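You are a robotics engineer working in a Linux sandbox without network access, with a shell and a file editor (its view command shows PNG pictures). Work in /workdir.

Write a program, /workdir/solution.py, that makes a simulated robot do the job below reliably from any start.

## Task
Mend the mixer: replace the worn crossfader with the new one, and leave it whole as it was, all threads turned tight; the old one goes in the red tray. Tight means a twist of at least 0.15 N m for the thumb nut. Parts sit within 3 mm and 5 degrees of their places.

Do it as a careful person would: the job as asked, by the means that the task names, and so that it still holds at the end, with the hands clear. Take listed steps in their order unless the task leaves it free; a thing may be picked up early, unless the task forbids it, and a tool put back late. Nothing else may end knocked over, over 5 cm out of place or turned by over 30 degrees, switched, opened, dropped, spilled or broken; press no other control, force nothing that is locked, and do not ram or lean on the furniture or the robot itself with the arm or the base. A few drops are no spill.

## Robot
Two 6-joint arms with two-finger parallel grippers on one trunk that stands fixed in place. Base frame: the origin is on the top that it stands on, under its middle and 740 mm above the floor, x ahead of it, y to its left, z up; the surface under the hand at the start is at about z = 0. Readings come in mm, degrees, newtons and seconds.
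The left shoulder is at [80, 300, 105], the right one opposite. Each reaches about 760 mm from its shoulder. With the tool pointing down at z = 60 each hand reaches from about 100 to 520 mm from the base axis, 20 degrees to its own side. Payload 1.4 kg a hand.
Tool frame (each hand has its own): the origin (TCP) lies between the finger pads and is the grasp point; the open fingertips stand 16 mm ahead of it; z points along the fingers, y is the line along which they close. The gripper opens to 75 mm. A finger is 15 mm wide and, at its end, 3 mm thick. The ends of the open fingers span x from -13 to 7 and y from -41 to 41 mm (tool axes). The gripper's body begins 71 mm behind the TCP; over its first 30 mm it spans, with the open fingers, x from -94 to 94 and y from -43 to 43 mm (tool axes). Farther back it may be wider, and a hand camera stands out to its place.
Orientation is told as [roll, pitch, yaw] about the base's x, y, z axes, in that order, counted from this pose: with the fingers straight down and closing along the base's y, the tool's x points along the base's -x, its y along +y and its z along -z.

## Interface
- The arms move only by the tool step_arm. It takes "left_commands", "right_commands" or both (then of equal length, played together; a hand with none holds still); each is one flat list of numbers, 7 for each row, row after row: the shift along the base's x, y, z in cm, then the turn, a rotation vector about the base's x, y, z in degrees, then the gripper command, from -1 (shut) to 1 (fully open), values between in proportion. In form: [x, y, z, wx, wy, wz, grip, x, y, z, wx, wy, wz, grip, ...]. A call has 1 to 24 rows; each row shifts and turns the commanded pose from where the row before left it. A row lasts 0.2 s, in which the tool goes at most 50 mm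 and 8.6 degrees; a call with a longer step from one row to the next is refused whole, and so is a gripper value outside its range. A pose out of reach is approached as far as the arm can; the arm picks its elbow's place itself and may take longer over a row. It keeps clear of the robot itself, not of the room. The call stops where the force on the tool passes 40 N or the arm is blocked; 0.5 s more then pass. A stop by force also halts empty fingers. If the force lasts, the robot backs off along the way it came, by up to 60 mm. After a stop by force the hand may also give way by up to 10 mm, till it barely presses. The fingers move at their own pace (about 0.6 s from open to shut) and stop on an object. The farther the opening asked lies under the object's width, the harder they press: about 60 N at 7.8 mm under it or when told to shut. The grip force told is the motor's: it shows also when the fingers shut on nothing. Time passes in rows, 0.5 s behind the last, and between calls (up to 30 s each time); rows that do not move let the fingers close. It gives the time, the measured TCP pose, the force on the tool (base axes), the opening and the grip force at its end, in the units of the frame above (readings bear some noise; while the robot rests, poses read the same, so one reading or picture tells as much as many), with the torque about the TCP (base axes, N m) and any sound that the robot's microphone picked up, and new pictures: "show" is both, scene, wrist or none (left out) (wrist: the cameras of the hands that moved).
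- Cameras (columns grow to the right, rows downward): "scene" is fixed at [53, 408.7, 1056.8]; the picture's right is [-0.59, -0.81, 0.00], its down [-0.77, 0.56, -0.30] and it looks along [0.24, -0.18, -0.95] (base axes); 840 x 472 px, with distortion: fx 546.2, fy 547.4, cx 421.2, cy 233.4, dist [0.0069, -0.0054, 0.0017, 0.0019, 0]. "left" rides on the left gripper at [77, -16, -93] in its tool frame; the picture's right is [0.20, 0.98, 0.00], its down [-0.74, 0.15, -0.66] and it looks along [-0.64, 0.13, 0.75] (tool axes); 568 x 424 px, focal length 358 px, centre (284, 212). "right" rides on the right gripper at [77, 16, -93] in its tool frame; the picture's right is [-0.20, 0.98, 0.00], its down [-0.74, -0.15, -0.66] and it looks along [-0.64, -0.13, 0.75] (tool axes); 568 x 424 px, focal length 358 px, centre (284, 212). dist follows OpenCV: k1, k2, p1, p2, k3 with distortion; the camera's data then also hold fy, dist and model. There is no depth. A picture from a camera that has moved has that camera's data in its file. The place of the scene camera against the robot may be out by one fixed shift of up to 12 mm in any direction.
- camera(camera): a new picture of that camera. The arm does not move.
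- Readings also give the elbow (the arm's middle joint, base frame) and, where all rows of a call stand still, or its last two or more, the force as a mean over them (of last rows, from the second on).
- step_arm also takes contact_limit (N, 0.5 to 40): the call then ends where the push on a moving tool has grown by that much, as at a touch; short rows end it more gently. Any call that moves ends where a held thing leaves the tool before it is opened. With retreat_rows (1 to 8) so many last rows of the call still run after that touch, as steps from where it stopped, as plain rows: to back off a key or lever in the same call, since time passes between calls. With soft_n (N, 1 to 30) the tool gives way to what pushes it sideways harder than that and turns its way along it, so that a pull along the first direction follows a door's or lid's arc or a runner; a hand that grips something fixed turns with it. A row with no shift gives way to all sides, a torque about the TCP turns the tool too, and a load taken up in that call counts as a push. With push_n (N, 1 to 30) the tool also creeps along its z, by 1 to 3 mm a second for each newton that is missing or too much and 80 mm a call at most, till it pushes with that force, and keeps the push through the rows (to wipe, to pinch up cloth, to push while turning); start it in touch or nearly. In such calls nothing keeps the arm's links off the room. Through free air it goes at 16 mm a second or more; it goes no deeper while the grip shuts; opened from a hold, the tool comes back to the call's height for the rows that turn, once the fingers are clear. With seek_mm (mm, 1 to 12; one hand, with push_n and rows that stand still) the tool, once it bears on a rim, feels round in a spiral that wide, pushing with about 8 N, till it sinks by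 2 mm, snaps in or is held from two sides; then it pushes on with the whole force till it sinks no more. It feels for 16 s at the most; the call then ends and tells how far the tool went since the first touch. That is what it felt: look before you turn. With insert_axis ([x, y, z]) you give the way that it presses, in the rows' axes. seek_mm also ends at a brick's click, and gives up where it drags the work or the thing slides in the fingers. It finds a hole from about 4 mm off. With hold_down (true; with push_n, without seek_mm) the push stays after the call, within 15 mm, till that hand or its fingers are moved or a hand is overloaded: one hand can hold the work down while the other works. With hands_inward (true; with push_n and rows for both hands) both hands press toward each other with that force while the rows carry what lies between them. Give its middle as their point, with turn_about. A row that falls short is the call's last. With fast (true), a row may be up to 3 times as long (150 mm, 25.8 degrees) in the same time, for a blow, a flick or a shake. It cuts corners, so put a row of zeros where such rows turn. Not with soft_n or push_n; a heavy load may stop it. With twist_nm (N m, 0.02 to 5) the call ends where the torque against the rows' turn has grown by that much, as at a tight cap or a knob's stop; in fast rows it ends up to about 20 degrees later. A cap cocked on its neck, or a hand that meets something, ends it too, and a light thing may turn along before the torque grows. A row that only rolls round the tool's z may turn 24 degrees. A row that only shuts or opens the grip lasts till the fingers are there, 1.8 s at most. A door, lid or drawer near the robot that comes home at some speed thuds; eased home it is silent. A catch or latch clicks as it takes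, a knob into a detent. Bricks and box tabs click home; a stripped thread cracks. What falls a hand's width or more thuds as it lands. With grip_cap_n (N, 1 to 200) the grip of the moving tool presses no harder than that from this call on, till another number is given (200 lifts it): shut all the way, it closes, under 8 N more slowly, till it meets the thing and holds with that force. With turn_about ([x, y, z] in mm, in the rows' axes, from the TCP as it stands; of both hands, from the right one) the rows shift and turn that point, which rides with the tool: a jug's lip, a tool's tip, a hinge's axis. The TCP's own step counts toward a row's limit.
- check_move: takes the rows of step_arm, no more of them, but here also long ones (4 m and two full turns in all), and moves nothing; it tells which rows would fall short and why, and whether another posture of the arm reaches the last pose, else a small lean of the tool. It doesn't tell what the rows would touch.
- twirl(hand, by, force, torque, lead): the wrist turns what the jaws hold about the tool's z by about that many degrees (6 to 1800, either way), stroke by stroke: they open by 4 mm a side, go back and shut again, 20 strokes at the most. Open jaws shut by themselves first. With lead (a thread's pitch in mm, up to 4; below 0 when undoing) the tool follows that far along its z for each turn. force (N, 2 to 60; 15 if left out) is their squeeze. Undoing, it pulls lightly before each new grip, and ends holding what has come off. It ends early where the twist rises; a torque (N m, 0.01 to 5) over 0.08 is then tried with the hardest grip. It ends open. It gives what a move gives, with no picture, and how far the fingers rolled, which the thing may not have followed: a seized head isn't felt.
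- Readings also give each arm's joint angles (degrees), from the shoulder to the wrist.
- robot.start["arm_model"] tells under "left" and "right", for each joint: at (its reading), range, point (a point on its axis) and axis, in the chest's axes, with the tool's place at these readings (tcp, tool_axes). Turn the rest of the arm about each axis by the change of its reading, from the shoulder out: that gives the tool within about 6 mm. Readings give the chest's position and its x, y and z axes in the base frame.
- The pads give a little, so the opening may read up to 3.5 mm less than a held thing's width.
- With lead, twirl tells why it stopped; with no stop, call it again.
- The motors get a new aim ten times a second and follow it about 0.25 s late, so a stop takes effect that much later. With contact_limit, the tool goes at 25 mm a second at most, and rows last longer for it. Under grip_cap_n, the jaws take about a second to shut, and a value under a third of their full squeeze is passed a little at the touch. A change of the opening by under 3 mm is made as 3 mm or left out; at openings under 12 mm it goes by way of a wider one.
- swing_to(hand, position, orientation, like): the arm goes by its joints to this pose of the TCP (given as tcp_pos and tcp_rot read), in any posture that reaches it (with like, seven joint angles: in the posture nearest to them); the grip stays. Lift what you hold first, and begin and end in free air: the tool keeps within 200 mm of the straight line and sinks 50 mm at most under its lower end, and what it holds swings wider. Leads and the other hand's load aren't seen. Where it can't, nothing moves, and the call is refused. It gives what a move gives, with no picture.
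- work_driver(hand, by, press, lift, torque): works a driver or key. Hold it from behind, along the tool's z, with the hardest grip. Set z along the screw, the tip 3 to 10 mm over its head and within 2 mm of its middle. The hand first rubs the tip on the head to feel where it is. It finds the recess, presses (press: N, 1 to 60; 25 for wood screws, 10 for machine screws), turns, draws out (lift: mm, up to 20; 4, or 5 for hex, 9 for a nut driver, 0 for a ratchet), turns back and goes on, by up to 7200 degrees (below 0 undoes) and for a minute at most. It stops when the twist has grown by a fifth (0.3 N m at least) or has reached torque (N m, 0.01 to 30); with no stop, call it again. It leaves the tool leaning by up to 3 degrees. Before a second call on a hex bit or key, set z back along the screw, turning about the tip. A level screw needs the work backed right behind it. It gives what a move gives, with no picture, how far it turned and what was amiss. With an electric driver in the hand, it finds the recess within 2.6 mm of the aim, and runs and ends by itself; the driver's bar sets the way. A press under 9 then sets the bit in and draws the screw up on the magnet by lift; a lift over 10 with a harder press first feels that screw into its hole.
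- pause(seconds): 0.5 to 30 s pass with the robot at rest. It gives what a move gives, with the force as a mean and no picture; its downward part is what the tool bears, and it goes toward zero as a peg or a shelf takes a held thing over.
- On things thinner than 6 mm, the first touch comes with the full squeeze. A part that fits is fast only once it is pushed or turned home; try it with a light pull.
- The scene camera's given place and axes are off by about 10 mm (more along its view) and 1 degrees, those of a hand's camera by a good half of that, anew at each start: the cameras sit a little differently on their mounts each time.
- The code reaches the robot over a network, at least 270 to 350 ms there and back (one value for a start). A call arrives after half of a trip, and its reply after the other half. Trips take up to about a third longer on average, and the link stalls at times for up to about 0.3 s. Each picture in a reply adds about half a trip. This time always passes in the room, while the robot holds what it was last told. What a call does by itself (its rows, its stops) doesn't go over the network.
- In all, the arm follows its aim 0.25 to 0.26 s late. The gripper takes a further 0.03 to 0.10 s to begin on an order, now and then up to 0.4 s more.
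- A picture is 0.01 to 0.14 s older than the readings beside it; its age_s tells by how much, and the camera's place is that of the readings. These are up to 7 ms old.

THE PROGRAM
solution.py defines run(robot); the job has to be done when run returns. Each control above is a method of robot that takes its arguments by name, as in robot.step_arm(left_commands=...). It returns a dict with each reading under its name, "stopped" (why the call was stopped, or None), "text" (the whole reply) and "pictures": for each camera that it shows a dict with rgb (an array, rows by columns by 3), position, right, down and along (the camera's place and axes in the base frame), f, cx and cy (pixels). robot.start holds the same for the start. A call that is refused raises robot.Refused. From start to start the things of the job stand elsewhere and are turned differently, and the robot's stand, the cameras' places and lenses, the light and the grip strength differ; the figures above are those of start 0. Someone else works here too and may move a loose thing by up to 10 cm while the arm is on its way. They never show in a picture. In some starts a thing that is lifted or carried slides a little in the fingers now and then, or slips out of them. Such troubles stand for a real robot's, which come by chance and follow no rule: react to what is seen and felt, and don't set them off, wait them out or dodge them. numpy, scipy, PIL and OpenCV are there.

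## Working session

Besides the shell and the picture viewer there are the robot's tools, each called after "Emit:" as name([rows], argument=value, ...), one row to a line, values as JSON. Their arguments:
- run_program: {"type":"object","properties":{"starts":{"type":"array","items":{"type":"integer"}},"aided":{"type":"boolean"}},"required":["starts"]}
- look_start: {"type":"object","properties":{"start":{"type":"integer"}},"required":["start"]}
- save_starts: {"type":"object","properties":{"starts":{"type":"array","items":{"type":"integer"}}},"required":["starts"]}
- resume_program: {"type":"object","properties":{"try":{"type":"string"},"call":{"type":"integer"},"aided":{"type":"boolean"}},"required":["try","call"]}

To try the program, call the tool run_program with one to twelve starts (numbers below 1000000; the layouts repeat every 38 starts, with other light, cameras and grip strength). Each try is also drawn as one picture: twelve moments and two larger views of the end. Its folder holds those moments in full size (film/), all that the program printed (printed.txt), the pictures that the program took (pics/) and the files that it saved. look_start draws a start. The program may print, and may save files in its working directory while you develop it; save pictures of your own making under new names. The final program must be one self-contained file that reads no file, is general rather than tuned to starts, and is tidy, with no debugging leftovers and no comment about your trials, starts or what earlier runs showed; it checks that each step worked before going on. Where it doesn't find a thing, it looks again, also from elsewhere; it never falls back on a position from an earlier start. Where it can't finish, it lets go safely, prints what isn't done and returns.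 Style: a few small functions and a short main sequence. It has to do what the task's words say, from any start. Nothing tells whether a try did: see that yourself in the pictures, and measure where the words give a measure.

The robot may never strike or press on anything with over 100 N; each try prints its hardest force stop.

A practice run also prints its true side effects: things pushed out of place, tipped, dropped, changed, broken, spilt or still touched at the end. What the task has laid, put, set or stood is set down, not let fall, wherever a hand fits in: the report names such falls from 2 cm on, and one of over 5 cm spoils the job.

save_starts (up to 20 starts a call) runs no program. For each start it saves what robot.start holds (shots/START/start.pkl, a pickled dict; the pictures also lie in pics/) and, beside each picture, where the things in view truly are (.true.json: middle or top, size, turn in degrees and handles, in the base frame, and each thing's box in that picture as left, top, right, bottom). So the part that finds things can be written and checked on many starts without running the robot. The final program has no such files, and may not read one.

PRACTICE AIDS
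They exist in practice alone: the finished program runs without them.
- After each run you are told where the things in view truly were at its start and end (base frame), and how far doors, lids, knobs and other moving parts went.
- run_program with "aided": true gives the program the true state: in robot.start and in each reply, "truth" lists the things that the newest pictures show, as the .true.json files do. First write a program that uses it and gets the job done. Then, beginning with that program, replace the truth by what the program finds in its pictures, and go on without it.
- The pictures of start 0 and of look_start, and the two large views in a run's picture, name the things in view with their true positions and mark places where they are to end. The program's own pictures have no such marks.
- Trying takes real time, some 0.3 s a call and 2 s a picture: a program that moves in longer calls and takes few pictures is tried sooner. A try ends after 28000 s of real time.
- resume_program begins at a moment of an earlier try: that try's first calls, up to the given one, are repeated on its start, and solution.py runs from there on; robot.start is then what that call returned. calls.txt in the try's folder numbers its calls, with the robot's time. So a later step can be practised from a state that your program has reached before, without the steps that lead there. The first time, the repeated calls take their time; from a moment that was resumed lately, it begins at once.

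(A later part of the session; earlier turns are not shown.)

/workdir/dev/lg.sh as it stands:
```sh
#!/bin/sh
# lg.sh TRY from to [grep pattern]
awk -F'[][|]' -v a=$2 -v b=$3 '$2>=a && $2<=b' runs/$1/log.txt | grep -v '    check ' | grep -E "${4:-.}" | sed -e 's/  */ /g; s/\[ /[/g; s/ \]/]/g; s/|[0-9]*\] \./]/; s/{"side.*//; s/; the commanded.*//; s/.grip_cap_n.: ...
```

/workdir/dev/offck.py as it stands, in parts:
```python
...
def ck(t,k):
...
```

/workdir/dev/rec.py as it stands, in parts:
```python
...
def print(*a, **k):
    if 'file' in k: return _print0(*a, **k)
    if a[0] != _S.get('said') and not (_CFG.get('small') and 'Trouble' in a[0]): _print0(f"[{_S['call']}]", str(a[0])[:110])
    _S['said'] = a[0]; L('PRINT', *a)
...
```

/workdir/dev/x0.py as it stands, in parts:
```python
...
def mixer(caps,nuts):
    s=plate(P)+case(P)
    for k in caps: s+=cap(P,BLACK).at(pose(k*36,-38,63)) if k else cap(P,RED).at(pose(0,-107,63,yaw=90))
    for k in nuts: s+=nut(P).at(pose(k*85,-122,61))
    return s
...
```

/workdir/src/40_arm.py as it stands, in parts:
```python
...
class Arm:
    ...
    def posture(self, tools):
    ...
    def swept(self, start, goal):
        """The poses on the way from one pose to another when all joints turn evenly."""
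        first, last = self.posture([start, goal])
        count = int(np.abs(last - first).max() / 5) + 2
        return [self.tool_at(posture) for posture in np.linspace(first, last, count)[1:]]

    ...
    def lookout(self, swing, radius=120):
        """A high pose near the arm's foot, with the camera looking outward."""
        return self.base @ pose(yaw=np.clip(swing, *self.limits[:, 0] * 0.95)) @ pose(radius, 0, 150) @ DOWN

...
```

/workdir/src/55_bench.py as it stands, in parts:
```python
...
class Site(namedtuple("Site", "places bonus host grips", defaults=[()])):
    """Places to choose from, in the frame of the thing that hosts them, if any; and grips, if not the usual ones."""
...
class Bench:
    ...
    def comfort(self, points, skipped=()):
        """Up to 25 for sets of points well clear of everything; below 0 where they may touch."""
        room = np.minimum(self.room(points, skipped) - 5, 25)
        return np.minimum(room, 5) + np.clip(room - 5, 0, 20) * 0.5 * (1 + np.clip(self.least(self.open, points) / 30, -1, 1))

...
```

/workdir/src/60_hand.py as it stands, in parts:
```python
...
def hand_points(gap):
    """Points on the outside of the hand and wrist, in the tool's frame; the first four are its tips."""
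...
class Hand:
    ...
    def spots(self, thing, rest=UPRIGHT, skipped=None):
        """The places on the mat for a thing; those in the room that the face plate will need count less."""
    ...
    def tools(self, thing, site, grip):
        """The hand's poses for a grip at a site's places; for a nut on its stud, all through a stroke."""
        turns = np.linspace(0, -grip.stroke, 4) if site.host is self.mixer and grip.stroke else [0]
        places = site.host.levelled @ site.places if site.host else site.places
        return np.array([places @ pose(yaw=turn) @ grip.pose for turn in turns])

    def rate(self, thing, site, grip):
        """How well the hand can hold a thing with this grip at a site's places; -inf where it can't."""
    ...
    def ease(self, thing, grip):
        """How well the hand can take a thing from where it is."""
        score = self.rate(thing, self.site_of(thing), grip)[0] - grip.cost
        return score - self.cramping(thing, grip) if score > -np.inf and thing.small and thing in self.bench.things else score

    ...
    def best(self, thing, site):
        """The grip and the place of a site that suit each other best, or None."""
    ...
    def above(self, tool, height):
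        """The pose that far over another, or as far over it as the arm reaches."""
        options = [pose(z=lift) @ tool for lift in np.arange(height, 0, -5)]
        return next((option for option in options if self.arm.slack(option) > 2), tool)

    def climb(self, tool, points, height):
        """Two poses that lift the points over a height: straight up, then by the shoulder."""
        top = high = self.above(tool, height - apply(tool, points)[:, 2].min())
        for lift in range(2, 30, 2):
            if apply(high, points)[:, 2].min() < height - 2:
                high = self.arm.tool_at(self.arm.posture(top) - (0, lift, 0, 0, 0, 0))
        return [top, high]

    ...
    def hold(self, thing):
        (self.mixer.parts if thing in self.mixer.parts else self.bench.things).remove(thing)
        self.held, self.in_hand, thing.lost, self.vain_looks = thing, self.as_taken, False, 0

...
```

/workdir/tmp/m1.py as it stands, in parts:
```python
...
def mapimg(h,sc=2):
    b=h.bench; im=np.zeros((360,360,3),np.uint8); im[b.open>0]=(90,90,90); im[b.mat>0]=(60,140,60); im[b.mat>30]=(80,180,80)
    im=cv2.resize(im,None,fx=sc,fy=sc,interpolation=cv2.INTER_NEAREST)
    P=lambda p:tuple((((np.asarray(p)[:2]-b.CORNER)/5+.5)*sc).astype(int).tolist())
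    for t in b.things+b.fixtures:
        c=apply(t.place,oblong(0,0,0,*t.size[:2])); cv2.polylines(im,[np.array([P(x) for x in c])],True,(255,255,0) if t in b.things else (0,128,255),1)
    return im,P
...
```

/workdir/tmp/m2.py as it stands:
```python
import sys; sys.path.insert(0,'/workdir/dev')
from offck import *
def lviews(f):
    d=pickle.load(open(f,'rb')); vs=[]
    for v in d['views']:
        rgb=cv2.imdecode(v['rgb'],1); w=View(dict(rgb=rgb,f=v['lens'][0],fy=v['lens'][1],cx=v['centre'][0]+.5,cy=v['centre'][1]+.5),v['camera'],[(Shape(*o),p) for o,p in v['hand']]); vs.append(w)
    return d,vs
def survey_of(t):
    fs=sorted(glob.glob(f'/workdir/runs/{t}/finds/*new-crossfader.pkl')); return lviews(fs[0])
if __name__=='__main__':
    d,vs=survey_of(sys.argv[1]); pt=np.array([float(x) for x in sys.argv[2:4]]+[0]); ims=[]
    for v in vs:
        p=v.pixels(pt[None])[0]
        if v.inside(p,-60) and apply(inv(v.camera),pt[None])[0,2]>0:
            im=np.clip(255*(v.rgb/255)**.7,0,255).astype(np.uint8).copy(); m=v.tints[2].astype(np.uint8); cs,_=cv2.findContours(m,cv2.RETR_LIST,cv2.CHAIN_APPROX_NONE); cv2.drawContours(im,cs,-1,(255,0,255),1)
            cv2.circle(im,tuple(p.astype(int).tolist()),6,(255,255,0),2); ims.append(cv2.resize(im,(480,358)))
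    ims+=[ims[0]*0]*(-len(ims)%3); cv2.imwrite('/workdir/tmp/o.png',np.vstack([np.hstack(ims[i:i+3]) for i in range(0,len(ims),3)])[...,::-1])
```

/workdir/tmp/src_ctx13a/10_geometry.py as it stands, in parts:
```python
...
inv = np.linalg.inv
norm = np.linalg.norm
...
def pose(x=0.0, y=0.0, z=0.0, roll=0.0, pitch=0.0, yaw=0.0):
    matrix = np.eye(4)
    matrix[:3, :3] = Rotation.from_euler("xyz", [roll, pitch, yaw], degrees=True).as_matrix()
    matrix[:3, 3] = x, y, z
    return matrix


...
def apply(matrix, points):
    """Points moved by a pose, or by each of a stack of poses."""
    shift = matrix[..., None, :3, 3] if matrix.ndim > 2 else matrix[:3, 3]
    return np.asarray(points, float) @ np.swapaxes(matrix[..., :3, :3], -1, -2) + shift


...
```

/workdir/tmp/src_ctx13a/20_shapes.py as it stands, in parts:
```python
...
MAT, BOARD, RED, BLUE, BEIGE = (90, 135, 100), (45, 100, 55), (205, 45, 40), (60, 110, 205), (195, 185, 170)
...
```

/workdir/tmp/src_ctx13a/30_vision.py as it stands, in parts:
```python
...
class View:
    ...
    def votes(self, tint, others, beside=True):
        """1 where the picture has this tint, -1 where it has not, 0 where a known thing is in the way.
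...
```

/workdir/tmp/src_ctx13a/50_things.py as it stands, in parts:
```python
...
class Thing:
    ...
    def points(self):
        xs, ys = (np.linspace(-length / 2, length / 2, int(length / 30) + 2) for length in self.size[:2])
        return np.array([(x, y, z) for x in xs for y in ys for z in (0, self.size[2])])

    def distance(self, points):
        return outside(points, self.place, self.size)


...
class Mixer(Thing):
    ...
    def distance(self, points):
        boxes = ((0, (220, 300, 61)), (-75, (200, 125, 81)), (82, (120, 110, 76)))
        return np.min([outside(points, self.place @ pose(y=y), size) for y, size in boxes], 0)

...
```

```bash
cd /workdir && cat > tmp/t8.py <<'EOF'
import sys; sys.path.insert(0,'/workdir/tmp')
from m8 import *
t=sys.argv[1]; k=int(sys.argv[2])
h,he,tray,f=ck(t,k); p=h.mixer.plate
site=h.spots(p)
for name,k in (('front',site.places[:,0,3]>100),('behind',site.places[:,0,3]<=100)):
    s=Site(site.places[k],site.bonus[k],None); r=[]
    if not k.sum(): print(name,0); continue
    for g in p.grips:
        sc=h.rate(p,s,g); r.append((round(sc.max()+h.ease(p,g)),round(h.ease(p,g)),g.lean,s.places[sc.argmax()][:2,3].round().tolist(),round(s.bonus[sc.argmax()]),h.tools(p,Site(s.places[sc.argmax()][None],0,None),g)[0,0,:2,3].round().tolist()) if sc.max()+h.ease(p,g)>-np.inf else (-999,))
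    print(name,k.sum(),sorted(r,reverse=True)[:3])
im,P=mapimg(h,2); cv2.imwrite('/workdir/tmp/o.png',np.rot90(im[40:680,60:560].transpose(1,0,2),2).copy())
EOF
python3 tmp/t8.py 044_start171 0; cp tmp/o.png tmp/o0.png; python3 tmp/t8.py 044_start171 6; python3 -c "
import cv2,numpy as np
cv2.imwrite('tmp/o.png',np.hstack([cv2.imread('tmp/o0.png'),cv2.imread('tmp/o.png')]))"; cat tmp/m1.py | head -30
```

```text
front 0
behind 102 [(-2, 38, 0, [-140.0, 160.0], -74, [-51.0, 193.0]), (-3, 36, 10, [-140.0, 160.0], -74, [-47.0, 178.0]), (-5, 36, 0, [-140.0, 160.0], -74, [-47.0, 176.0])]
front 0
behind 102 [(-3, 37, 0, [-140.0, 160.0], -74, [-51.0, 193.0]), (-3, 36, 10, [-140.0, 160.0], -74, [-47.0, 178.0]), (-4, 36, 0, [-140.0, 160.0], -74, [-47.0, 176.0])]
import sys; sys.path.insert(0,'/workdir/dev')
from offck import *
def mapimg(h,sc=2):
    b=h.bench; im=np.zeros((360,360,3),np.uint8); im[b.open>0]=(90,90,90); im[b.mat>0]=(60,140,60); im[b.mat>30]=(80,180,80)
    im=cv2.resize(im,None,fx=sc,fy=sc,interpolation=cv2.INTER_NEAREST)
    P=lambda p:tuple((((np.asarray(p)[:2]-b.CORNER)/5+.5)*sc).astype(int).tolist())
    for t in b.things+b.fixtures:
        c=apply(t.place,oblong(0,0,0,*t.size[:2])); cv2.polylines(im,[np.array([P(x) for x in c])],True,(255,255,0) if t in b.things else (0,128,255),1)
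    return im,P
if __name__=='__main__':
    ims=[]
    for a in sys.argv[1:]:
        t,k=a.split(':'); h,he,tray,f=ck(t,int(k)); im,P=mapimg(h)
        ims.append(np.rot90(im[40:680,60:560].transpose(1,0,2),2).copy())
    cv2.imwrite('/workdir/tmp/o.png',np.hstack(ims))
```

View /workdir/tmp/o.png

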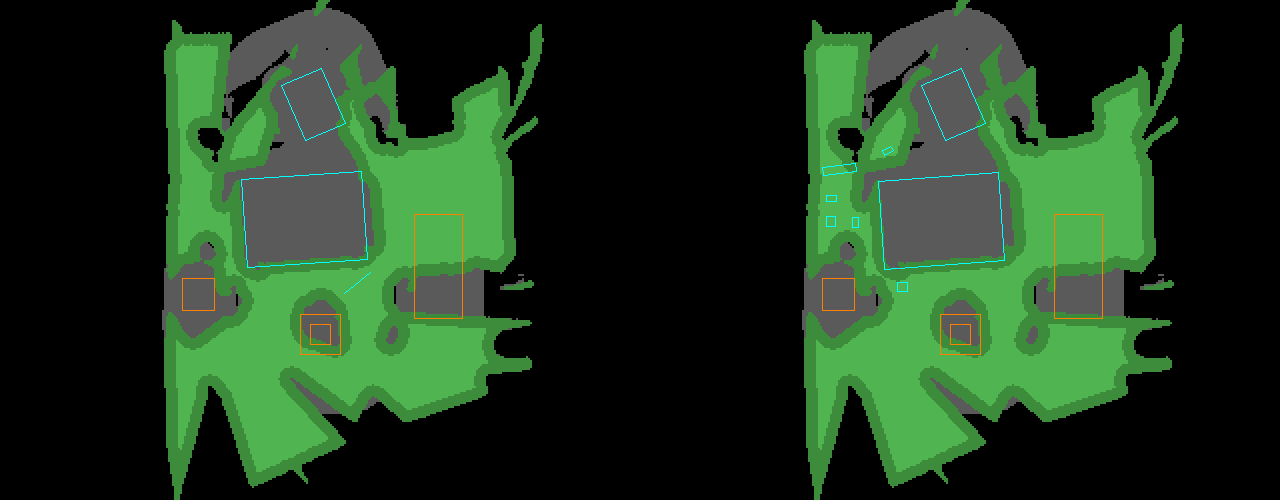

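```bash
cd /workdir && cat > tmp/t5.py <<'EOF'
import sys; sys.path.insert(0,'/workdir/dev')
from offck import *
hand,helper,tray,fader=ck('044_start171',6)
plate=hand.mixer.plate; arm=hand.arm
g,place=hand.best(plate,hand.spots(plate))
print(g.pose.round(1), place[:3,3], plate.points.shape)
arm.reply=dict(arm.reply); arm.reply['left_tcp_pos']=[143.1,104.3,129.2]; arm.reply['left_tcp_rot']=[-3,-.7,-86.4]; arm.opening=0
hand.as_taken=inv(g.pose); hand.grip=g; hand.hold(plate)
goal=hand.above(place@g.pose,50)
load=apply(hand.in_hand,plate.points); points=np.r_[hand_points(0),load]
print(arm.posture([arm.tool,goal]).round())
out=[]
for height in (108,145):
    first,last=hand.climb(arm.tool,points,height),hand.climb(goal,points,height)[::-1]
    swings=arm.posture([arm.tool,goal])[:,0]
    for radius,roll in ((None,0),(230,0),(175,0),(170,20),(170,-20),(120,0),(200,0),(200,20),(200,-20),(170,40),(170,-40),(145,20),(145,-20),(145,40),(145,-40)):
        stops=first+[arm.lookout(s,radius)@pose(yaw=roll) for s in swings if radius]+last
        path=np.array([stops[0]]+[st for a,b in zip(stops,stops[1:]) for st in arm.swept(a,b)])
        off=norm(apply(inv(arm.base)@path,load)[...,:2],axis=-1).min(-1)-60
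        c=hand.bench.comfort(apply(path,points)); comfort=np.minimum(c,off)
        who=[t.name for t in hand.bench.things+hand.bench.fixtures if t.distance(apply(path,points)).min()<5]
        out.append((comfort.min()+comfort.mean()-.1*len(path),height,radius,roll,off.min(),c.min(),c.argmin(),len(path),who))
for o in sorted(out,key=lambda o:-o[0])[:22]: print([round(float(x)) if x is not None else None for x in o[:-1]],o[-1])
EOF
python3 tmp/t5.py; sed -n 1,120p src/50_things.py
```

```text
[[-0.  -1.   0.  94.3]
 [-1.   0.   0.   9. ]
 [-0.   0.  -1.  22. ]
 [ 0.   0.   0.   1. ]] [-140.  160.    0.] (108, 3)
[[ -68.   -4.   94.   90.    3.   18.]
 [-152.  -30.  125.   85.    0.  103.]]
[-14, 145, None, 0, 47, -23, 12, 23] ['mast']
[-19, 108, 170, 40, 46, -26, 17, 38] ['mast']
[-19, 108, None, 0, 61, -27, 12, 20] ['mast']
[-20, 145, 170, 40, 46, -26, 17, 41] ['mast']
[-20, 108, 145, 40, 24, -26, 19, 39] ['mast']
[-21, 145, 145, 40, 24, -26, 19, 42] ['mast']
[-22, 108, 170, 20, 29, -25, 25, 40] ['mast']
[-23, 108, 170, -20, 8, -25, 37, 51] ['mast']
[-23, 108, 145, 20, 4, -25, 27, 41] ['mast']
[-24, 145, 175, 0, 21, -25, 30, 48] ['mast']
[-24, 108, 175, 0, 23, -26, 29, 45] ['mast']
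[-25, 145, 170, 20, 29, -28, 26, 44] ['mast']
[-26, 108, 200, 20, 57, -26, 18, 39] ['mast']
[-26, 108, 200, -20, 30, -27, 34, 51] ['mast']
[-27, 145, 145, 20, 4, -28, 28, 45] ['mast']
[-27, 145, 200, 20, 47, -27, 23, 43] ['mast']
[-27, 145, 200, -20, 26, -27, 36, 54] ['mast']
[-27, 145, 200, 0, 40, -26, 20, 48] ['mast']
[-28, 145, 170, -20, 5, -29, 37, 54] ['mast']
[-28, 108, 200, 0, 43, -27, 28, 45] ['mast']
[-28, 108, 230, 0, 61, -26, 20, 45] ['mast']
[-29, 108, 145, -20, -10, -24, 37, 51] ['mast', 'foot']


# ---------------------------------------------------------------- the things of the job

UPRIGHT = pose()
HALF_TURNS, ANY_TURN = (0, 180), range(0, 360, 15)


@dataclass
class Grip:
    """A pose of the hand on a thing, whose cost grows when it has failed. stroke is how far it turns a nut.

    The fingers come on with some play, and the width that they then find may be off by the leeway.
    """
    pose: np.ndarray
    width: float
    lean: float
    cost: float = 0
    stroke: float = 0
    play: float = 18
    leeway: float = 2.5

    @property
    def opening(self):
        return self.width + self.play


def grips(tips, yaws, width, leans=(0, 10, -10, 20, -20, 30, -30), frame=UPRIGHT, cants=(0,)):
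    """Grips with the fingertips at a point, leaning about the line along which they close or canted across it."""
    return [Grip(frame @ pose(*tips, cant, 0, yaw) @ pose(pitch=lean) @ pose(z=16) @ DOWN, width, abs(lean) + 3 * abs(cant))
            for yaw in yaws for lean in leans for cant in cants]


def rolled(size, angle, endwise=False):
    """The pose in which a box meets the ground when it is rolled about its length, or else tipped toward its end."""
    turn = pose(pitch=angle) if endwise else pose(roll=-angle)
    return pose(z=np.abs(turn[2, :3]) @ size / 2) @ turn @ pose(z=-size[2] / 2)


def on_end(place):
    return abs(place[2, 0]) > 0.75


def stands(place):
    return place[2, 2] > 0.75


class Thing:
    """Something on the bench. Its frame lies in the middle of its foot.

    turns are those that leave it looking the same, rests the ways it can lie, and from a roll of short
    it drops upright. seat is its place in the mixer, and entry the height over the seat at which it
    hangs just clear. body is its look in the fingers' shadow and closeup its look on the mat, in views
    of these tones, which have weights. slip tells how far it may be off in a grip, along and about the tool's axes.
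    A part is lost from when it has fallen or is missed till it is held again.
    """
    shape = body = closeup = tint = seat = place = None
    grips = side_grips = rescue_grips = ()
    turns, rests, tones, lost = HALF_TURNS, [UPRIGHT], dict(plain=1), False
    short, entry, sag, raised, least_score = 18, 0, 0, 0, 0.6
    slip = (2, 0.1, 0.5, 0.05, 1, 0.05)

    def __init__(self, name, size, **traits):
        self.name, self.size = name, np.array(size, float)
        vars(self).update(traits)

    @property
    def small(self):
        """Whether the thing is too small for one picture to tell its distance well."""
        return self.size.max() < 40

    @property
    def level(self):
        return apply(self.place, self.points)[:, 2].min()

    @property
    def middle(self):
        return apply(self.place, (0, 0, self.size[2] / 2))

    @property
    def rest(self):
        """The way of lying that is nearest to the thing's pose."""
        return max(self.rests, key=lambda rest: rest[2, :3] @ self.place[2, :3])

    @property
    def likely_rests(self):
        """Only a fall puts a part on its end."""
        return [rest for rest in self.rests if not on_end(rest) or self.lost or rest is self.rest]

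    @property
    def askew(self):
        return angle_between(self.rest[2, :3], self.place[2, :3]) > 11

    @property
    def levelled(self):
        """The thing's place on the mat, without the errors in its tilt and height."""
        return pose(*self.middle[:2], yaw=heading(self.place @ inv(self.rest))) @ self.rest

    def grips_at(self, place):
        return self.grips if stands(place) else self.side_grips

    def patch(self, rest):
        """The middle and the extent of what shows in the thing's tint when it rests that way."""
        return apply(rest, (0, 0, self.size[2] / 2)), np.abs(rest[:3, :3]) @ self.size

    @property
    def points(self):
        xs, ys = (np.linspace(-length / 2, length / 2, int(length / 30) + 2) for length in self.size[:2])
        return np.array([(x, y, z) for x in xs for y in ys for z in (0, self.size[2])])

    def distance(self, points):
        return outside(points, self.place, self.size)


def outside(points, place, size):
    """How far points lie outside a box that stands at a place."""
    beyond = np.abs(apply(inv(place @ pose(z=size[2] / 2)), points)) - np.divide(size, 2)
    return norm(np.maximum(beyond, 0), axis=-1) + np.minimum(beyond.max(-1), 0)
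```

```bash
cd /workdir && ls -d runs/*_start{19,57,95,133,171,31,69,107,145,183,32,70,108,146,184} 2>/dev/null | while read r; do echo $r $(grep ' plan face plate' $r/log.txt 2>/dev/null| head -1 | cut -c1-100); done; grep -n 'def votes' -A16 src/30_vision.py; grep -n 'MAT' src/*.py; cat dev/show.py | head -20; head -22 runs/044_start171/log.txt | cut -c1-120
```

```text
runs/018_start19
runs/018_start31
runs/018_start32
runs/021_start31
runs/027_start31
runs/028_start31
runs/029_start31
runs/030_start19 [410|938] plan face plate w11.6 lean0 to [520. 260. 0.] roll 15->76
runs/030_start31 [307|915] plan face plate w11.6 lean0 to [-140. 160. 0.] roll 26->-67
runs/030_start32 [309|891] plan face plate w11.6 lean10 to [-200. 140. 0.] roll 77->100
runs/040_start32
runs/041_start107
runs/041_start108 [292|927] plan face plate w11.6 lean0 to [-200. 180. 0.] roll 72->-82
runs/042_start32
runs/043_start107 [638|1513] plan face plate w11.6 lean0 to [320. 280. 0.] roll 26->66
runs/043_start108 [292|877] plan face plate w11.6 lean0 to [-200. 180. 0.] roll 72->-82
runs/043_start133 [307|871] plan face plate w11.6 lean0 to [-140. 160. 0.] roll 48->-45
runs/044_start171 [341|935] plan face plate w11.6 lean0 to [-140. 160. 0.] roll 18->103
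runs/044_start183 [770|1308] plan face plate w11.6 lean0 to [320. 280. 0.] roll 25->66
runs/044_start184 [349|982] plan face plate w11.6 lean0 to [ 220. -120. 0.] roll -92->8
85:    def votes(self, tint, others, beside=True):
86-        """1 where the picture has this tint, -1 where it has not, 0 where a known thing is in the way.
87-
88-        For what may lie on the other things, not beside them, only their parts of this tint are in the way.
89-        Black may shine light on the mat; on other things it has to be darker than they are.
90-        """
91-        colours, _, owner = render(self, self.hand + others)
92-        alike = tints_of(colours)[TINTS.index(tint)] & (colours != PANEL).any(-1)
93-        hidden = cv2.dilate(((owner >= 0) & (beside | (owner < len(self.hand)) | alike)).astype(np.uint8), np.ones((5, 5)))
94-        shown = self.tints[TINTS.index(tint)]
95-        if tint is BLACK:
96-            shown = np.where(owner >= 0, shown & self.dark_spots, shown | self.tints[TINTS.index(SILVER)])
97-        return np.where(shown, 1, -1).astype(np.float32) * (1 - hidden)
98-
99-
100-def tints_of(rgb):
101-    r, g, b = np.moveaxis(rgb, -1, 0)
src/20_shapes.py:5:MAT, BOARD, RED, BLUE, BEIGE = (90, 135, 100), (45, 100, 55), (205, 45, 40), (60, 110, 205), (195, 185, 170)
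src/20_shapes.py:131:    body = block(0, 0, 0, 2, 80, 19, MAT) + block(0, 0, 2, 21.7, 83.6, 19.6, colour)
src/30_vision.py:5:TINTS = (RED, BLUE, MAT, SILVER, BLACK)
src/30_vision.py:75:        masks = tints_of(soft * MAT / np.median(soft[green], 0) if green.mean() > 0.03 else soft)
src/30_vision.py:143:    colours = np.full((height, width, 3), MAT, np.float32)
src/50_things.py:225:    own, votes, no_mat = owner == 0, view.votes(thing.tint, others, beside=False), view.votes(MAT, others) < 0
src/50_things.py:228:    alike = (norm(view.lifted.rgb - np.median(view.lifted.rgb[own], 0), axis=-1) < 30) & ~view.tints[TINTS.index(MAT)]
src/55_bench.py:38:            tally += ahead * weight * view.overhead(view.votes(MAT, known), pose(*self.CORNER), self.CELL, self.COUNT)
"""show.py TRY scale cols calls... : overlays of recorded fits -> tmp/o.png"""
import sys; sys.path.insert(0,'/workdir/dev')
from off import *
def load(f):
    d=pickle.load(open(f,'rb')); rgb=cv2.imdecode(d['rgb'],1)
    d['view']=View(dict(rgb=rgb,f=d['lens'][0],fy=d['lens'][1],cx=d['centre'][0]+.5,cy=d['centre'][1]+.5),d['camera'])
    d['shape']=Shape(*d['shape']); d['others']=[(Shape(*o),p) for o,p in d['others']]; return d
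def draw(d,sc,places=None):
    v=d['view']; im=cv2.resize(np.clip(255*(v.rgb/255)**.75,0,255).astype(np.uint8),None,fx=sc,fy=sc,interpolation=cv2.INTER_CUBIC if sc>1 else cv2.INTER_AREA)
    for p,c in places or ((d['guess'],(0,120,255)),(d['place'],(255,255,0))):
        e=Edges(v,d['shape'],p,d['others'],30)
        for u in v.pixels(apply(p,e.points)): cv2.circle(im,tuple(((u+.5)*sc-.5).round().astype(int).tolist()),0 if sc<1.5 else 1,c,-1)
    return im
if __name__=='__main__':
    t,sc,cols=sys.argv[1],float(sys.argv[2]),int(sys.argv[3]); ims=[]
    for c in sys.argv[4:]:
        tt,c=c.split(':') if ':' in c else (t,c)
        n,_,tag=c.partition('_')
        for f in sorted(glob.glob(f'/workdir/runs/{tt}/fits/{int(n):04d}_{tag}*.pkl')):
            d=load(f); im=draw(d,sc); cv2.putText(im,f"{os.path.basename(f)[:-4]} q{d['q']:.2f}",(4,14),0,.5,(255,0,255),1); ims.append(im)
[1|3]    . l 11 d [-217.1    3.1   24.7] [ 0.2 -0.8  0. ] -> [182.3 300.3 149.6] [-0.2  0.   0.1] gap 75.0 F [ 1.6 -1.4 
[2|8]    . l 18 d [ -99.9 -115.9    0.4] [  0.1  -0.1 -80.1] -> [ 80.3 183.1 150.3] [  0.1  -0.3 -79.5] gap 75.0 F [-0.1
[3|10]    . l 10 d [71.  39.3 -0.3] [ 0.2  0.2 39.5] -> [150.5 223.8 149.5] [  0.1   0.5 -40.6] gap 75.0 F [-0.4 -0.9 -0
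[4|13]    . r 7 d [-124.5   -3.3   23.6] [-0.3 -0.8 -0.2] -> [ 181.8 -300.5  151.3] [ 0.  -0.2  0.1] gap 75.0 F [-0.6  2
[5|18]    . r 18 d [-99.9 116.4  -1.3] [-0.1  0.1 79.9] -> [  80.3 -182.   149.7] [ 0.1 -0.2 79.6] gap 75.0 F [ 1.  -0.4
[6|20]    . r 9 d [ 70.5 -40.4   0.3] [ -0.2   0.1 -39.6] -> [ 148.6 -224.9  148.2] [-0.3  0.8 40.6] gap 75.0 F [-0.7  0
[7|20] find mixer  10 (array([257.8,  42.8,   3.2]), -176, np.float64(1.0))
[8|32]    . r 10 d [ 31.4 -76.7   1.8] [  0.5  -0.7 -40.6] -> [ 181.4 -300.3  150.5] [-0.1 -0.1  0.2] gap 75.0 F [ 0.4  
[9|36]    . l 17 d [-151.5  -27.9    0.5] [ -0.4   0.  -79.4] -> [ -0.1 194.8 151. ] [   0.1   -0.3 -119.6] gap 75.0 F [
[10|39]    . l 9 d [-48.4  54.5  -1. ] [  0.2  -0.1 -35.4] -> [-48.9 249.1 150.1] [   0.    -0.1 -155.1] gap 75.0 F [-0.
[11|45]    . l 24 d [206. -20.   0.] [  0.1   0.  119.6] -> [156.9 230.5 148.2] [  0.    0.4 -36. ] gap 75.0 F [-0.3 -0.
[12|51]    . l 24 d [-84.2 188.9  -0.1] [  0.    0.  119.6] -> [ 73.  418.4 149.9] [-0.3  0.  83.8] gap 75.0 F [ 2.1  0.
[13|53]    . l 7 d [-61.   -9.3   0. ] [ 0.   0.  29.9] -> [ 12.3 410.8 149.6] [ -0.2   0.  113.8] gap 75.0 F [0.6 0.5 0
[14|56]    . l 9 d [76.   6.   0.4] [ -0.1   0.2 -37.8] -> [ 86.4 416.  149.6] [ 0.   0.4 76.4] gap 75.0 F [-0.7  0.4 -0
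[15|58]    . l 9 d [ 67.4 -43.    0.4] [  0.4  -0.2 -38.4] -> [153.1 372.1 149. ] [ 0.1  0.2 37.7] gap 75.0 F [-0.6  0.7
[16|58] find red tray  17 (array([536.6,  14.2,   4.7]), 24, np.float64(1.0))
[16|58] find new crossfader  17 (array([ 89.8, -95.8,   6.8]), 129, np.float64(-0.0))
[18|72]    . l 24 d [  29.6 -184.3    0.2] [ -1.   -0.3 -79.2] -> [185.2 188.1 151.2] [ -0.4  -1.  -41.4] gap 75.0 F [ 0
[19|74]    . l 6 d [-0.7  1.1  0.8] [0.9 0.1 0.3] -> [183.7 188.8 151.3] [ -0.1  -0.5 -41.5] gap 75.0 F [ 0.7 -0.3  0.5]
[19|74] find mixer  1 (array([248.7,  37. ,   2.9]), -176, np.float64(1.0))
[19|74] locate mixer at [248.7  37.    2.9] up [0. 0. 1.] hd -176 truth []
[19|74] SURVEY left [('mixer', array([248.7,  37. ]), -176), ('red tray', array([536.6,  14.2]), 24), ('new crossfader',
```

```bash
cd /workdir && cat dev/off.py | head -50; ls runs/044_start171 | head -30; ls runs/044_start171/pics | head -24
```

```text
import pickle, glob, os, sys, time
import numpy as np, cv2
G={}
for f in sorted(glob.glob('/workdir/src/*.py')): exec(compile(open(f).read(),f,'exec'),G)
globals().update({k:v for k,v in G.items() if not k.startswith('__')})
np.set_printoptions(suppress=True,linewidth=200,precision=2)
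STARTS=[0,1,8,12,19,21,22,24,25,31,32,37]
class Fake:
    Refused=KeyError
    def __init__(s,start): s.start=start
    def check_move(s,**k): return dict(text='')
def survey_log(s): return pickle.load(open(f'/workdir/runs/018_start{s}/log.pkl','rb'))
def truths(log):
    th={}
    for r in log: th.update({t['name']:t for t in r['truth']})
    return th
def survey_views(s):
    log=survey_log(s); views=[View(log[0]['pictures']['scene'])]; arms={}
    for side in ('left','right'):
        a=arms[side]=Arm(Fake(log[0]),side); vs=[]
        for r in log:
            if side in r['pictures']: a.reply=r; vs.append(a.view())
        a.calibrate(vs[:4]); views+=vs
    return log,arms,views
calls.txt
ck00.pkl
ck01.pkl
ck02.pkl
ck03.pkl
ck04.pkl
ck05.pkl
ck06.pkl
film
film.png
finds
fits
log.txt
pics
printed.txt
solution.py
000_left.json
000_left.png
000_right.json
000_right.png
000_scene.json
000_scene.png
001_left.json
001_left.png
002_left.json
002_left.png
004_left.json
004_left.png
005_right.json
005_right.png
007_right.json
007_right.png
008_right.json
008_right.png
010_scene.json
010_scene.png
011_right.json
011_right.png
013_left.json
013_left.png
```

```bash
cd /workdir && cat tmp/m2.py | head -20; cat > tmp/t9.py <<'EOF'
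import sys; sys.path.insert(0,'/workdir/tmp')
from m8 import *
t=sys.argv[1]; d,vs=survey_of(t); h,he,tray,f=ck(t,0)
known=[(x.shape,x.place) for x in h.bench.things]
ims=[]
for i,v in enumerate(vs):
    if v.hand and v.camera[1,3]>0 and abs(v.camera[0,3])<500 and v.camera[0,2]>0.15:
        vo=v.votes(MAT,known); im=np.clip(v.rgb,0,255).astype(np.uint8)[...,::-1].copy()
        cs,_=cv2.findContours((vo>0).astype(np.uint8),cv2.RETR_LIST,cv2.CHAIN_APPROX_NONE); cv2.drawContours(im,cs,-1,(255,0,255),1)
        cv2.putText(im,str(i),(5,20),0,.7,(0,255,255),2); ims.append(cv2.resize(im,None,fx=.75,fy=.75))
ims+=[ims[0]*0]*(-len(ims)%3); cv2.imwrite('/workdir/tmp/o.png',np.vstack([np.hstack(ims[i:i+3]) for i in range(0,len(ims),3)]))
EOF
python3 tmp/t9.py 044_start171; sed -n 60,84p src/30_vision.py; sed -n 98,112p src/30_vision.py
```

```text
import sys; sys.path.insert(0,'/workdir/dev')
from offck import *
def lviews(f):
    d=pickle.load(open(f,'rb')); vs=[]
    for v in d['views']:
        rgb=cv2.imdecode(v['rgb'],1); w=View(dict(rgb=rgb,f=v['lens'][0],fy=v['lens'][1],cx=v['centre'][0]+.5,cy=v['centre'][1]+.5),v['camera'],[(Shape(*o),p) for o,p in v['hand']]); vs.append(w)
    return d,vs
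def survey_of(t):
    fs=sorted(glob.glob(f'/workdir/runs/{t}/finds/*new-crossfader.pkl')); return lviews(fs[0])
if __name__=='__main__':
    d,vs=survey_of(sys.argv[1]); pt=np.array([float(x) for x in sys.argv[2:4]]+[0]); ims=[]
    for v in vs:
        p=v.pixels(pt[None])[0]
        if v.inside(p,-60) and apply(inv(v.camera),pt[None])[0,2]>0:
            im=np.clip(255*(v.rgb/255)**.7,0,255).astype(np.uint8).copy(); m=v.tints[2].astype(np.uint8); cs,_=cv2.findContours(m,cv2.RETR_LIST,cv2.CHAIN_APPROX_NONE); cv2.drawContours(im,cs,-1,(255,0,255),1)
            cv2.circle(im,tuple(p.astype(int).tolist()),6,(255,255,0),2); ims.append(cv2.resize(im,(480,358)))
    ims+=[ims[0]*0]*(-len(ims)%3); cv2.imwrite('/workdir/tmp/o.png',np.vstack([np.hstack(ims[i:i+3]) for i in range(0,len(ims),3)])[...,::-1])
        return self.toned(lambda rgb: 70 * np.log(rgb + 3), 1.0)

    @cached_property
    def coarse(self):
        """This view at a quarter of its size, in which a fit reaches farther."""
        (f, fy), (cx, cy) = self.lens / 4, (self.centre + 0.5) / 4
        rgb = cv2.resize(self.rgb, None, fx=0.25, fy=0.25, interpolation=cv2.INTER_AREA)
        return View(dict(rgb=rgb, f=f, fy=fy, cx=cx, cy=cy), self.camera, self.hand)

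    @cached_property
    def tints(self):
        """For each of the tints, where the picture may show it. The mat sets the white balance."""
        soft = cv2.GaussianBlur(self.rgb, (0, 0), 1.2) + 4
        r, g, b = np.moveaxis(soft, -1, 0)
        green = (g > 1.15 * r) & (g > 1.08 * b) & (g > 50)
        masks = tints_of(soft * MAT / np.median(soft[green], 0) if green.mean() > 0.03 else soft)
        masks[TINTS.index(BLUE)] |= (b > 200) & (b > r + 25) & (b > g + 5)
        return masks

    @cached_property
    def dark_spots(self):
        """Where the picture is darker than it is all around."""
        grey = (self.lifted.rgb.max(-1) / 1.6).astype(np.uint8)
        return grey < cv2.medianBlur(grey, 121) - 11.0



def tints_of(rgb):
    r, g, b = np.moveaxis(rgb, -1, 0)
    red, blue = r > 1.5 * np.maximum(g, b), (b > 1.3 * g) & (b > 1.7 * r) & (b > 42)
    green = (g > 1.25 * r) & (g > 1.13 * b) & (g < 2.4 * r) & (g > 35)
    grey = ~(red | blue | green)
    return np.array([red, blue, green, grey & (g > 95), grey & (g < 120)])


def camera_pose(picture):
    matrix = np.eye(4)
    axes = np.column_stack([picture["right"], picture["down"], picture["along"]])
    matrix[:3, :3] = Rotation.from_matrix(axes).as_matrix()
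    matrix[:3, 3] = picture["position"]
```

View /workdir/tmp/o.png

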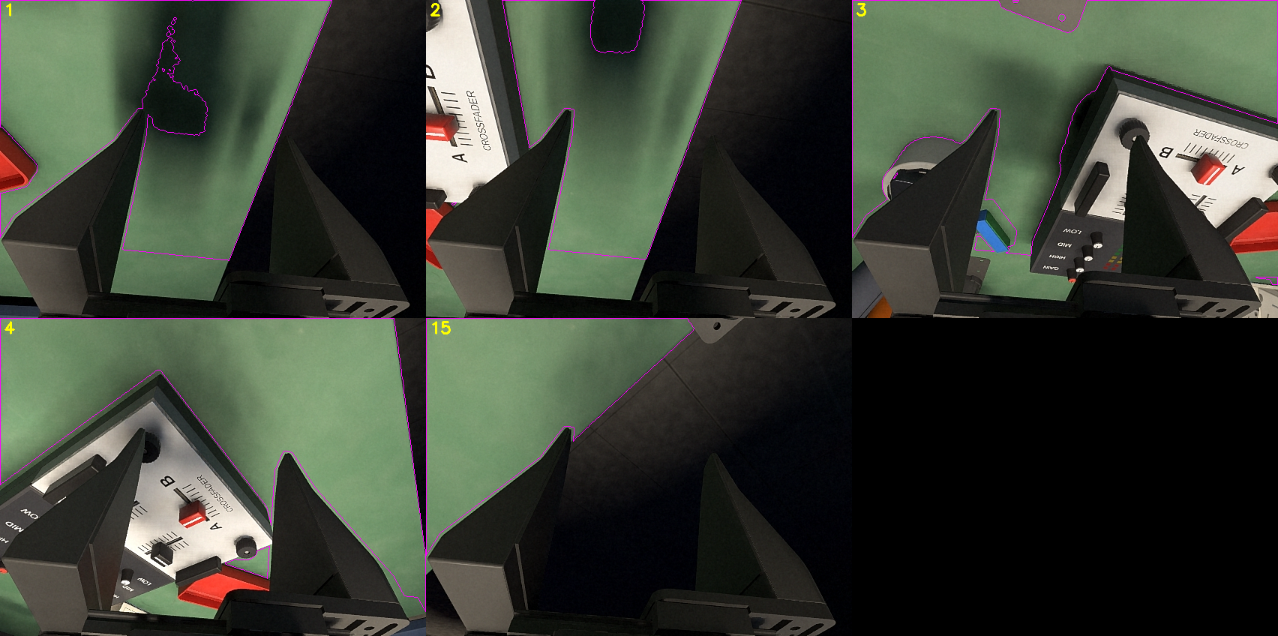

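```bash
cd /workdir && grep -n 'PRINT\| plan \|STOP' runs/044_start183/log.txt | head -30 | cut -c1-200; W=200 sh dev/lg.sh 044_start183 500 520 | cut -c1-210
```

```text
222:[234|94] plan new crossfader w23.5 lean72 to [-174.5 -149.5   10. ] roll 18->-47
237:[244|214] plan new crossfader w23.5 lean72 to [-174.5 -149.5   10. ] roll 18->-47
313:[322|254] plan new crossfader w21.4 lean10 to [-132.2 -167.8   10. ] roll -51->-60
327:[332|315] plan new crossfader w21.4 lean10 to [-132.2 -167.8   10. ] roll -51->-60
475:[491|354] plan new crossfader w21.4 lean0 to [-217.2    9.4   10. ] roll -68->-57
487:[500|450] plan new crossfader w21.4 lean0 to [-217.2    9.4   10. ] roll -66->-57
500:[512|479]    . r 24 d [ 271.1 -145.8   72.3] [ -0.8   1.8 -76.2] -> [ -11.1 -140.9  155.9] [ -1.1   0.4 134.3] gap 39.1 F [-3.9 -2.6 -0.1] Tz 0.0    STOP stopped in row 24 (right hand): the arm wa
501:[512|479] PRINT Trouble: stopped in row 24 (right hand): the arm was blocked (forearm on the robot's body); the commanded pose is now the measured one.
510:[525|506] plan new crossfader w7.8 lean30 to [-197.9  102.1    2.8] roll 103->-7
516:[533|526] plan new crossfader w7.8 lean30 to [-197.9  102.1    2.8] roll 99->-7
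530:[542|556] plan new crossfader w7.8 lean30 to [-197.9  102.1    2.8] roll 98->-7
544:[556|578] plan left cap w23.4 lean10 to [500. 280.   0.] roll 46->-3
561:[570|619] plan left cap w23.4 lean10 to [500. 280.   0.] roll 45->-3
578:[587|644] plan right cap w23.4 lean0 to [-140.  180.    0.] roll 32->1
593:[599|680] plan right cap w23.4 lean0 to [-140.  180.    0.] roll 32->1
609:[615|706] plan red cap w13.5 lean10 to [-260.   40.    0.] roll 51->38
621:[625|745] plan red cap w13.5 lean10 to [-260.   40.    0.] roll 51->38
639:[643|774] plan left nut w23.4 lean0 to [540. 240.   0.] roll -36->93
691:[690|1017] plan left nut w23.4 lean0 to [540. 240.   0.] roll -35->93
709:[708|1046] plan right nut w23.4 lean10 to [-80. 200.   0.] roll -46->-75
760:[754|1285] plan right nut w23.4 lean10 to [-80. 200.   0.] roll -45->-75
776:[770|1308] plan face plate w11.6 lean0 to [320. 280.   0.] roll 25->66
788:[779|1340] plan face plate w11.6 lean0 to [320. 280.   0.] roll 25->66
804:[795|1365]    . l 1 d [0. 0. 0.] [0. 0. 0.] -> [231.7 271.4  21.3] [  1.3   0.8 -89.9] gap 29.8 F [-1.3  1.1  0.8] Tz -0.03    STOP stopped in row 1 (left hand): the force on the tool passed its l
809:[800|1367] plan worn crossfader w19.1 lean0 to [472.2 127.6   2.6] roll -31->104
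821:[810|1393] plan worn crossfader w19.1 lean0 to [472.2 127.6   2.6] roll -32->104
827:[814|1405] plan worn crossfader w19.1 lean0 to [483.6 107.7   5.7] roll 104->101
845:[830|1426] plan new crossfader w19.1 lean0 to [252.2 123.7  34.1] roll 74->-32
852:[837|1450] plan new crossfader w19.1 lean0 to [252.2 123.7  34.1] roll 73->-32
866:[847|1472] plan new crossfader w19.1 lean0 to [252.2 123.7  34.1] roll 71->-32
[500|450] plan new crossfader w21.4 lean0 to [-217.2 9.4 10.] roll -66->-57
[502] r 24 d [-88.2 182.7 -1.1] [-2. 3.1 -30.3] -> [-240.3 10. 71.1] [-0.9 0.7 -165.2] gap 21.1 F [-4.2 4.1 1.4] Tz 0.03 
[503] r 4 d [0.9 -0.2 -0.7] [-0.5 0. 0.2] -> [-239. 10.5 72.9] [-0.7 0.5 -165.] gap 21.1 F [0.4 -1. -0.2] Tz 0.0 PIC 
[503|458] inspect new crossfader q=0.58 moved [0.6 0.3 0. -0. 0. 0.]
[504] r 12 d [2.2 5.2 -33.9] [-0.7 -0.2 -0.] -> [-236.8 16. 38.1] [0. 0.5 -165.1] gap 21.1 F [-0.3 0.5 -0.7] Tz 0.0 
[505] r 1 d [0. 0. -5.] [0. 0. 0.] -> [-236.5 17. 37.3] [0. 0.4 -165.2] gap 21.1 F [1.7 0.9 1.9] Tz 0.01 
[506] r 1 d [0. 0. -5.] [0. -0.1 0.] -> [-236.6 16.4 37.1] [-0.4 0.8 -165.] gap 21.1 F [-3.2 3.5 4.2] Tz 0.03 
[507] r 1 d [0.2 0.4 6.] [0.5 -0.1 0.2] -> [-236.2 16.7 37.7] [-0.4 0.9 -165.] gap 21.1 F [-3.1 3.6 1.3] Tz -0.05 
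[508] r 1 d [0. 0. 0.] [0. 0. 0.] -> [-236.8 16.1 36.9] [-0.4 0.9 -164.9] gap 39.1 F [-0.5 -0.1 0.] Tz 0.01 
[509] r 6 d [0.3 -0.2 49.9] [0. 0. 0.] -> [-236.2 16.2 85.6] [-0.7 0.7 -164.9] gap 39.1 F [1.5 -0.4 -1.4] Tz 0.03 PIC 
[509|468] find new crossfader 1 (array([-214.3, 9.2, 29.4]), 16, np.float64(0.0))
[509|468] locate new crossfader at [-214.3 9.2 29.4] up [0. -1. 0.] hd 16 truth []
[512] r 24 d [271.1 -145.8 72.3] [-0.8 1.8 -76.2] -> [-11.1 -140.9 155.9] [-1.1 0.4 134.3] gap 39.1 F [-3.9 -2.6 -0.1] Tz 0.0 STOP stopped in row 24 (right hand): the arm was blocked (forearm on the r
[512|479] PRINT Trouble: stopped in row 24 (right hand): the arm was blocked (forearm on the robot's body)
[513] r 1 d [0.9 -2.2 2.5] [-0.3 -1.9 1.4] -> [-7.4 -142.4 158.3] [-2.3 1.9 134.8] gap 39.1 F [-0.8 0.5 0.7] Tz 0.0 
[515] r 2 d [0. 0. 0.] [0. 0. 0.] -> [-8. -142.3 158.2] [-2.3 1.9 135.] gap 39.1 F [0.8 -0.9 -0.7] Tz 0.01 PIC 
[517] r 24 d [-125.1 57.7 -8.4] [-0.5 2.9 -3.4] -> [-132. -84.1 149.3] [-0.2 0.4 131.7] gap 75.0 F [-0.2 0.1 -1.1] Tz 0.02 PIC 
[517|488] find new crossfader 1 (array([-211.9, -6.7, 33.6]), 15, np.float64(0.0))
[517|488] locate new crossfader at [-211.9 -6.7 33.6] up [0. -1. 0.] hd 15 truth []
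[519] r 24 d [247.9 -105.3 0.8] [0.2 0.4 -68.3] -> [113.6 -186.6 149.4] [0. -0.2 63.8] gap 75.0 F [-0.6 -1. -1.] Tz 0.01 
[520] r 24 d [68.9 -107.5 -0.2] [-0.1 -0.1 -63.5] -> [184. -296.7 150.4] [0.3 -0.1 0.] gap 75.0 F [-0.2 0.4 0.5] Tz 0.02 
```

```bash
cd /workdir && sed -n 508,514p runs/044_start183/calls.txt | cut -c1-600; grep -n '^\[51[0-3]|' runs/044_start183/log.txt | cut -c1-420; grep -h "robot's body" runs/*/log.txt | grep STOP | cut -c1-260; ls runs/044_start183/pics | awk -F_ '$1>505 && $1<520' | tr '\n' ' '
```

```text
508 466.2 s step_arm
509 468.3 s step_arm
510 473.0 s check_move
511 473.4 s check_move
512 479.2 s step_arm
513 480.3 s step_arm
514 480.6 s check_move
499:[510|468]    check right hand would fall short: row 10, 11, 12 (row 10: the arm would meet the robot's body; short by 8.0 mm and 2.0 degrees; another posture of the arm 
500:[512|479]    . r 24 d [ 271.1 -145.8   72.3] [ -0.8   1.8 -76.2] -> [ -11.1 -140.9  155.9] [ -1.1   0.4 134.3] gap 39.1 F [-3.9 -2.6 -0.1] Tz 0.0    STOP stopped in row 24 (right hand): the arm was blocked (forearm on the robot's body); the commanded pose is now the measured one 
501:[512|479] PRINT Trouble: stopped in row 24 (right hand): the arm was blocked (forearm on the robot's body); the commanded pose is now the measured one.
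502:[513|480]    . r 1 d [ 0.9 -2.2  2.5] [-0.3 -1.9  1.4] -> [  -7.4 -142.4  158.3] [ -2.3   1.9 134.8] gap 39.1 F [-0.8  0.5  0.7] Tz 0.0     
[512|479]    . r 24 d [ 271.1 -145.8   72.3] [ -0.8   1.8 -76.2] -> [ -11.1 -140.9  155.9] [ -1.1   0.4 134.3] gap 39.1 F [-3.9 -2.6 -0.1] Tz 0.0    STOP stopped in row 24 (right hand): the arm was blocked (forearm on the robot's body); the commanded pose is n
```

View /workdir/runs/044_start183/pics/000_scene.png

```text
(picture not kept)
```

```bash
cd /workdir && cp -r src tmp/src_ctx14a && cat dev/ed.py && cat src/10_geometry.py | head -20 && sed -n 1,58p src/30_vision.py && cat > tmp/t10.py <<'EOF'
import sys; sys.path.insert(0,'/workdir/tmp')
from m8 import *
d,vs=survey_of('044_start171')
for i,pts in ((1,[(240,140),(235,100),(230,30),(200,60),(480,100),(500,200)]),(2,[(255,30),(500,100)]),(15,[(400,250),(500,150),(330,170)]),(3,[(255,200)])):
    s=cv2.GaussianBlur(vs[i].rgb,(0,0),3)
    print(i,[s[y,x].round(1).tolist() for x,y in pts])
EOF
python3 tmp/t10.py
```

```text
def _p(f): return '/workdir/'+(f if '/' in f else f'src/{f}.py')
def sub(f,a,b):
    f=_p(f); s=open(f).read(); assert s.count(a)==1,(f,a,s.count(a)); open(f,'w').write(s.replace(a,b))
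def between(f,a,b,new):
    f=_p(f); s=open(f).read(); i=s.index(a); j=s.index(b,i) if b else len(s); open(f,'w').write(s[:i]+new+s[j:])
"""Replace the crossfader of a scratch mixer with one arm, guided by its hand camera.

Lengths are in mm and angles in degrees. Poses are 4 x 4 matrices in the frame of the arm's
readings. These are only good locally, so every part is measured again right where it is handled.
"""
from collections import Counter, namedtuple
from copy import copy
from dataclasses import dataclass, replace
from functools import cached_property, partial, reduce

import cv2
import numpy as np
from scipy.linalg import expm, logm
from scipy.spatial.transform import Rotation

inv = np.linalg.inv
norm = np.linalg.norm


class Trouble(Exception):


# ---------------------------------------------------------------- fitting shapes to pictures

TINTS = (RED, BLUE, MAT, SILVER, BLACK)


class View:
    """A picture with the pose of its camera and the parts of the robot that show in it."""
    blur = 0.7

    def __init__(self, picture, camera=None, hand=()):
        self.rgb, self.hand = picture["rgb"].astype(np.float32), list(hand)
        self.lens = np.array([picture["f"], picture.get("fy", picture["f"])])
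        self.centre = np.array([picture["cx"], picture["cy"]]) - 0.5
        self.matrix = np.r_[np.c_[np.diag(self.lens), self.centre], [(0, 0, 1)]]
        if picture.get("dist") is not None:
            self.rgb = cv2.undistort(self.rgb, self.matrix, np.asarray(picture["dist"], float))
        self.size = np.array(self.rgb.shape[1::-1])
        self.smooth = cv2.GaussianBlur(self.rgb, (0, 0), self.blur)
        self.camera = camera_pose(picture) if camera is None else camera

    def tone(self, rgb):
        """Colours as this view shows them."""
        return rgb

    def project(self, points):
        """Pixels of points that are given in the camera's frame."""
        return points[..., :2] / np.maximum(points[..., 2:], 1) * self.lens + self.centre

    def pixels(self, points):
        return self.project(apply(inv(self.camera), points))

    def inside(self, pixels, margin=0):
        return ((pixels >= margin) & (pixels <= self.size - 1 - margin)).all(-1)

    def overhead(self, image, corner, cell, count):
        """An image of this view, laid onto a square grid that starts at a pose."""
        plane = (inv(self.camera) @ corner)[:3, [0, 1, 3]] * (cell, cell, 1)
        return cv2.warpPerspective(image, self.matrix @ plane, (count, count), flags=cv2.WARP_INVERSE_MAP)

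    def toned(self, tone, blur):
        view = copy(self)
        view.tone, view.blur = tone, blur
        view.rgb = view.smooth = cv2.GaussianBlur(tone(self.rgb), (0, 0), blur)
        return view

    @property
    def plain(self):
        return self

    @cached_property
    def hues(self):
        """This view without its brightness, and so without shadows."""
        return self.toned(lambda rgb: 1000 * (rgb + 4) / (rgb + 4).sum(-1, keepdims=True), 1.8)

    @cached_property
    def lifted(self):
1 [[12.0, 21.299999237060547, 16.299999237060547], [19.100000381469727, 30.700000762939453, 23.799999237060547], [19.100000381469727, 29.5, 22.200000762939453], [39.70000076293945, 53.0, 40.900001525878906], [20.600000381469727, 18.799999237060547, 18.5], [2.5, 2.9000000953674316, 8.199999809265137]]
2 [[10.899999618530273, 20.600000381469727, 16.299999237060547], [18.299999237060547, 17.299999237060547, 18.399999618530273]]
15 [[17.0, 20.299999237060547, 14.800000190734863], [3.299999952316284, 5.300000190734863, 10.5], [27.799999237060547, 25.899999618530273, 25.0]]
3 [[59.20000076293945, 74.4000015258789, 53.599998474121094]]
```

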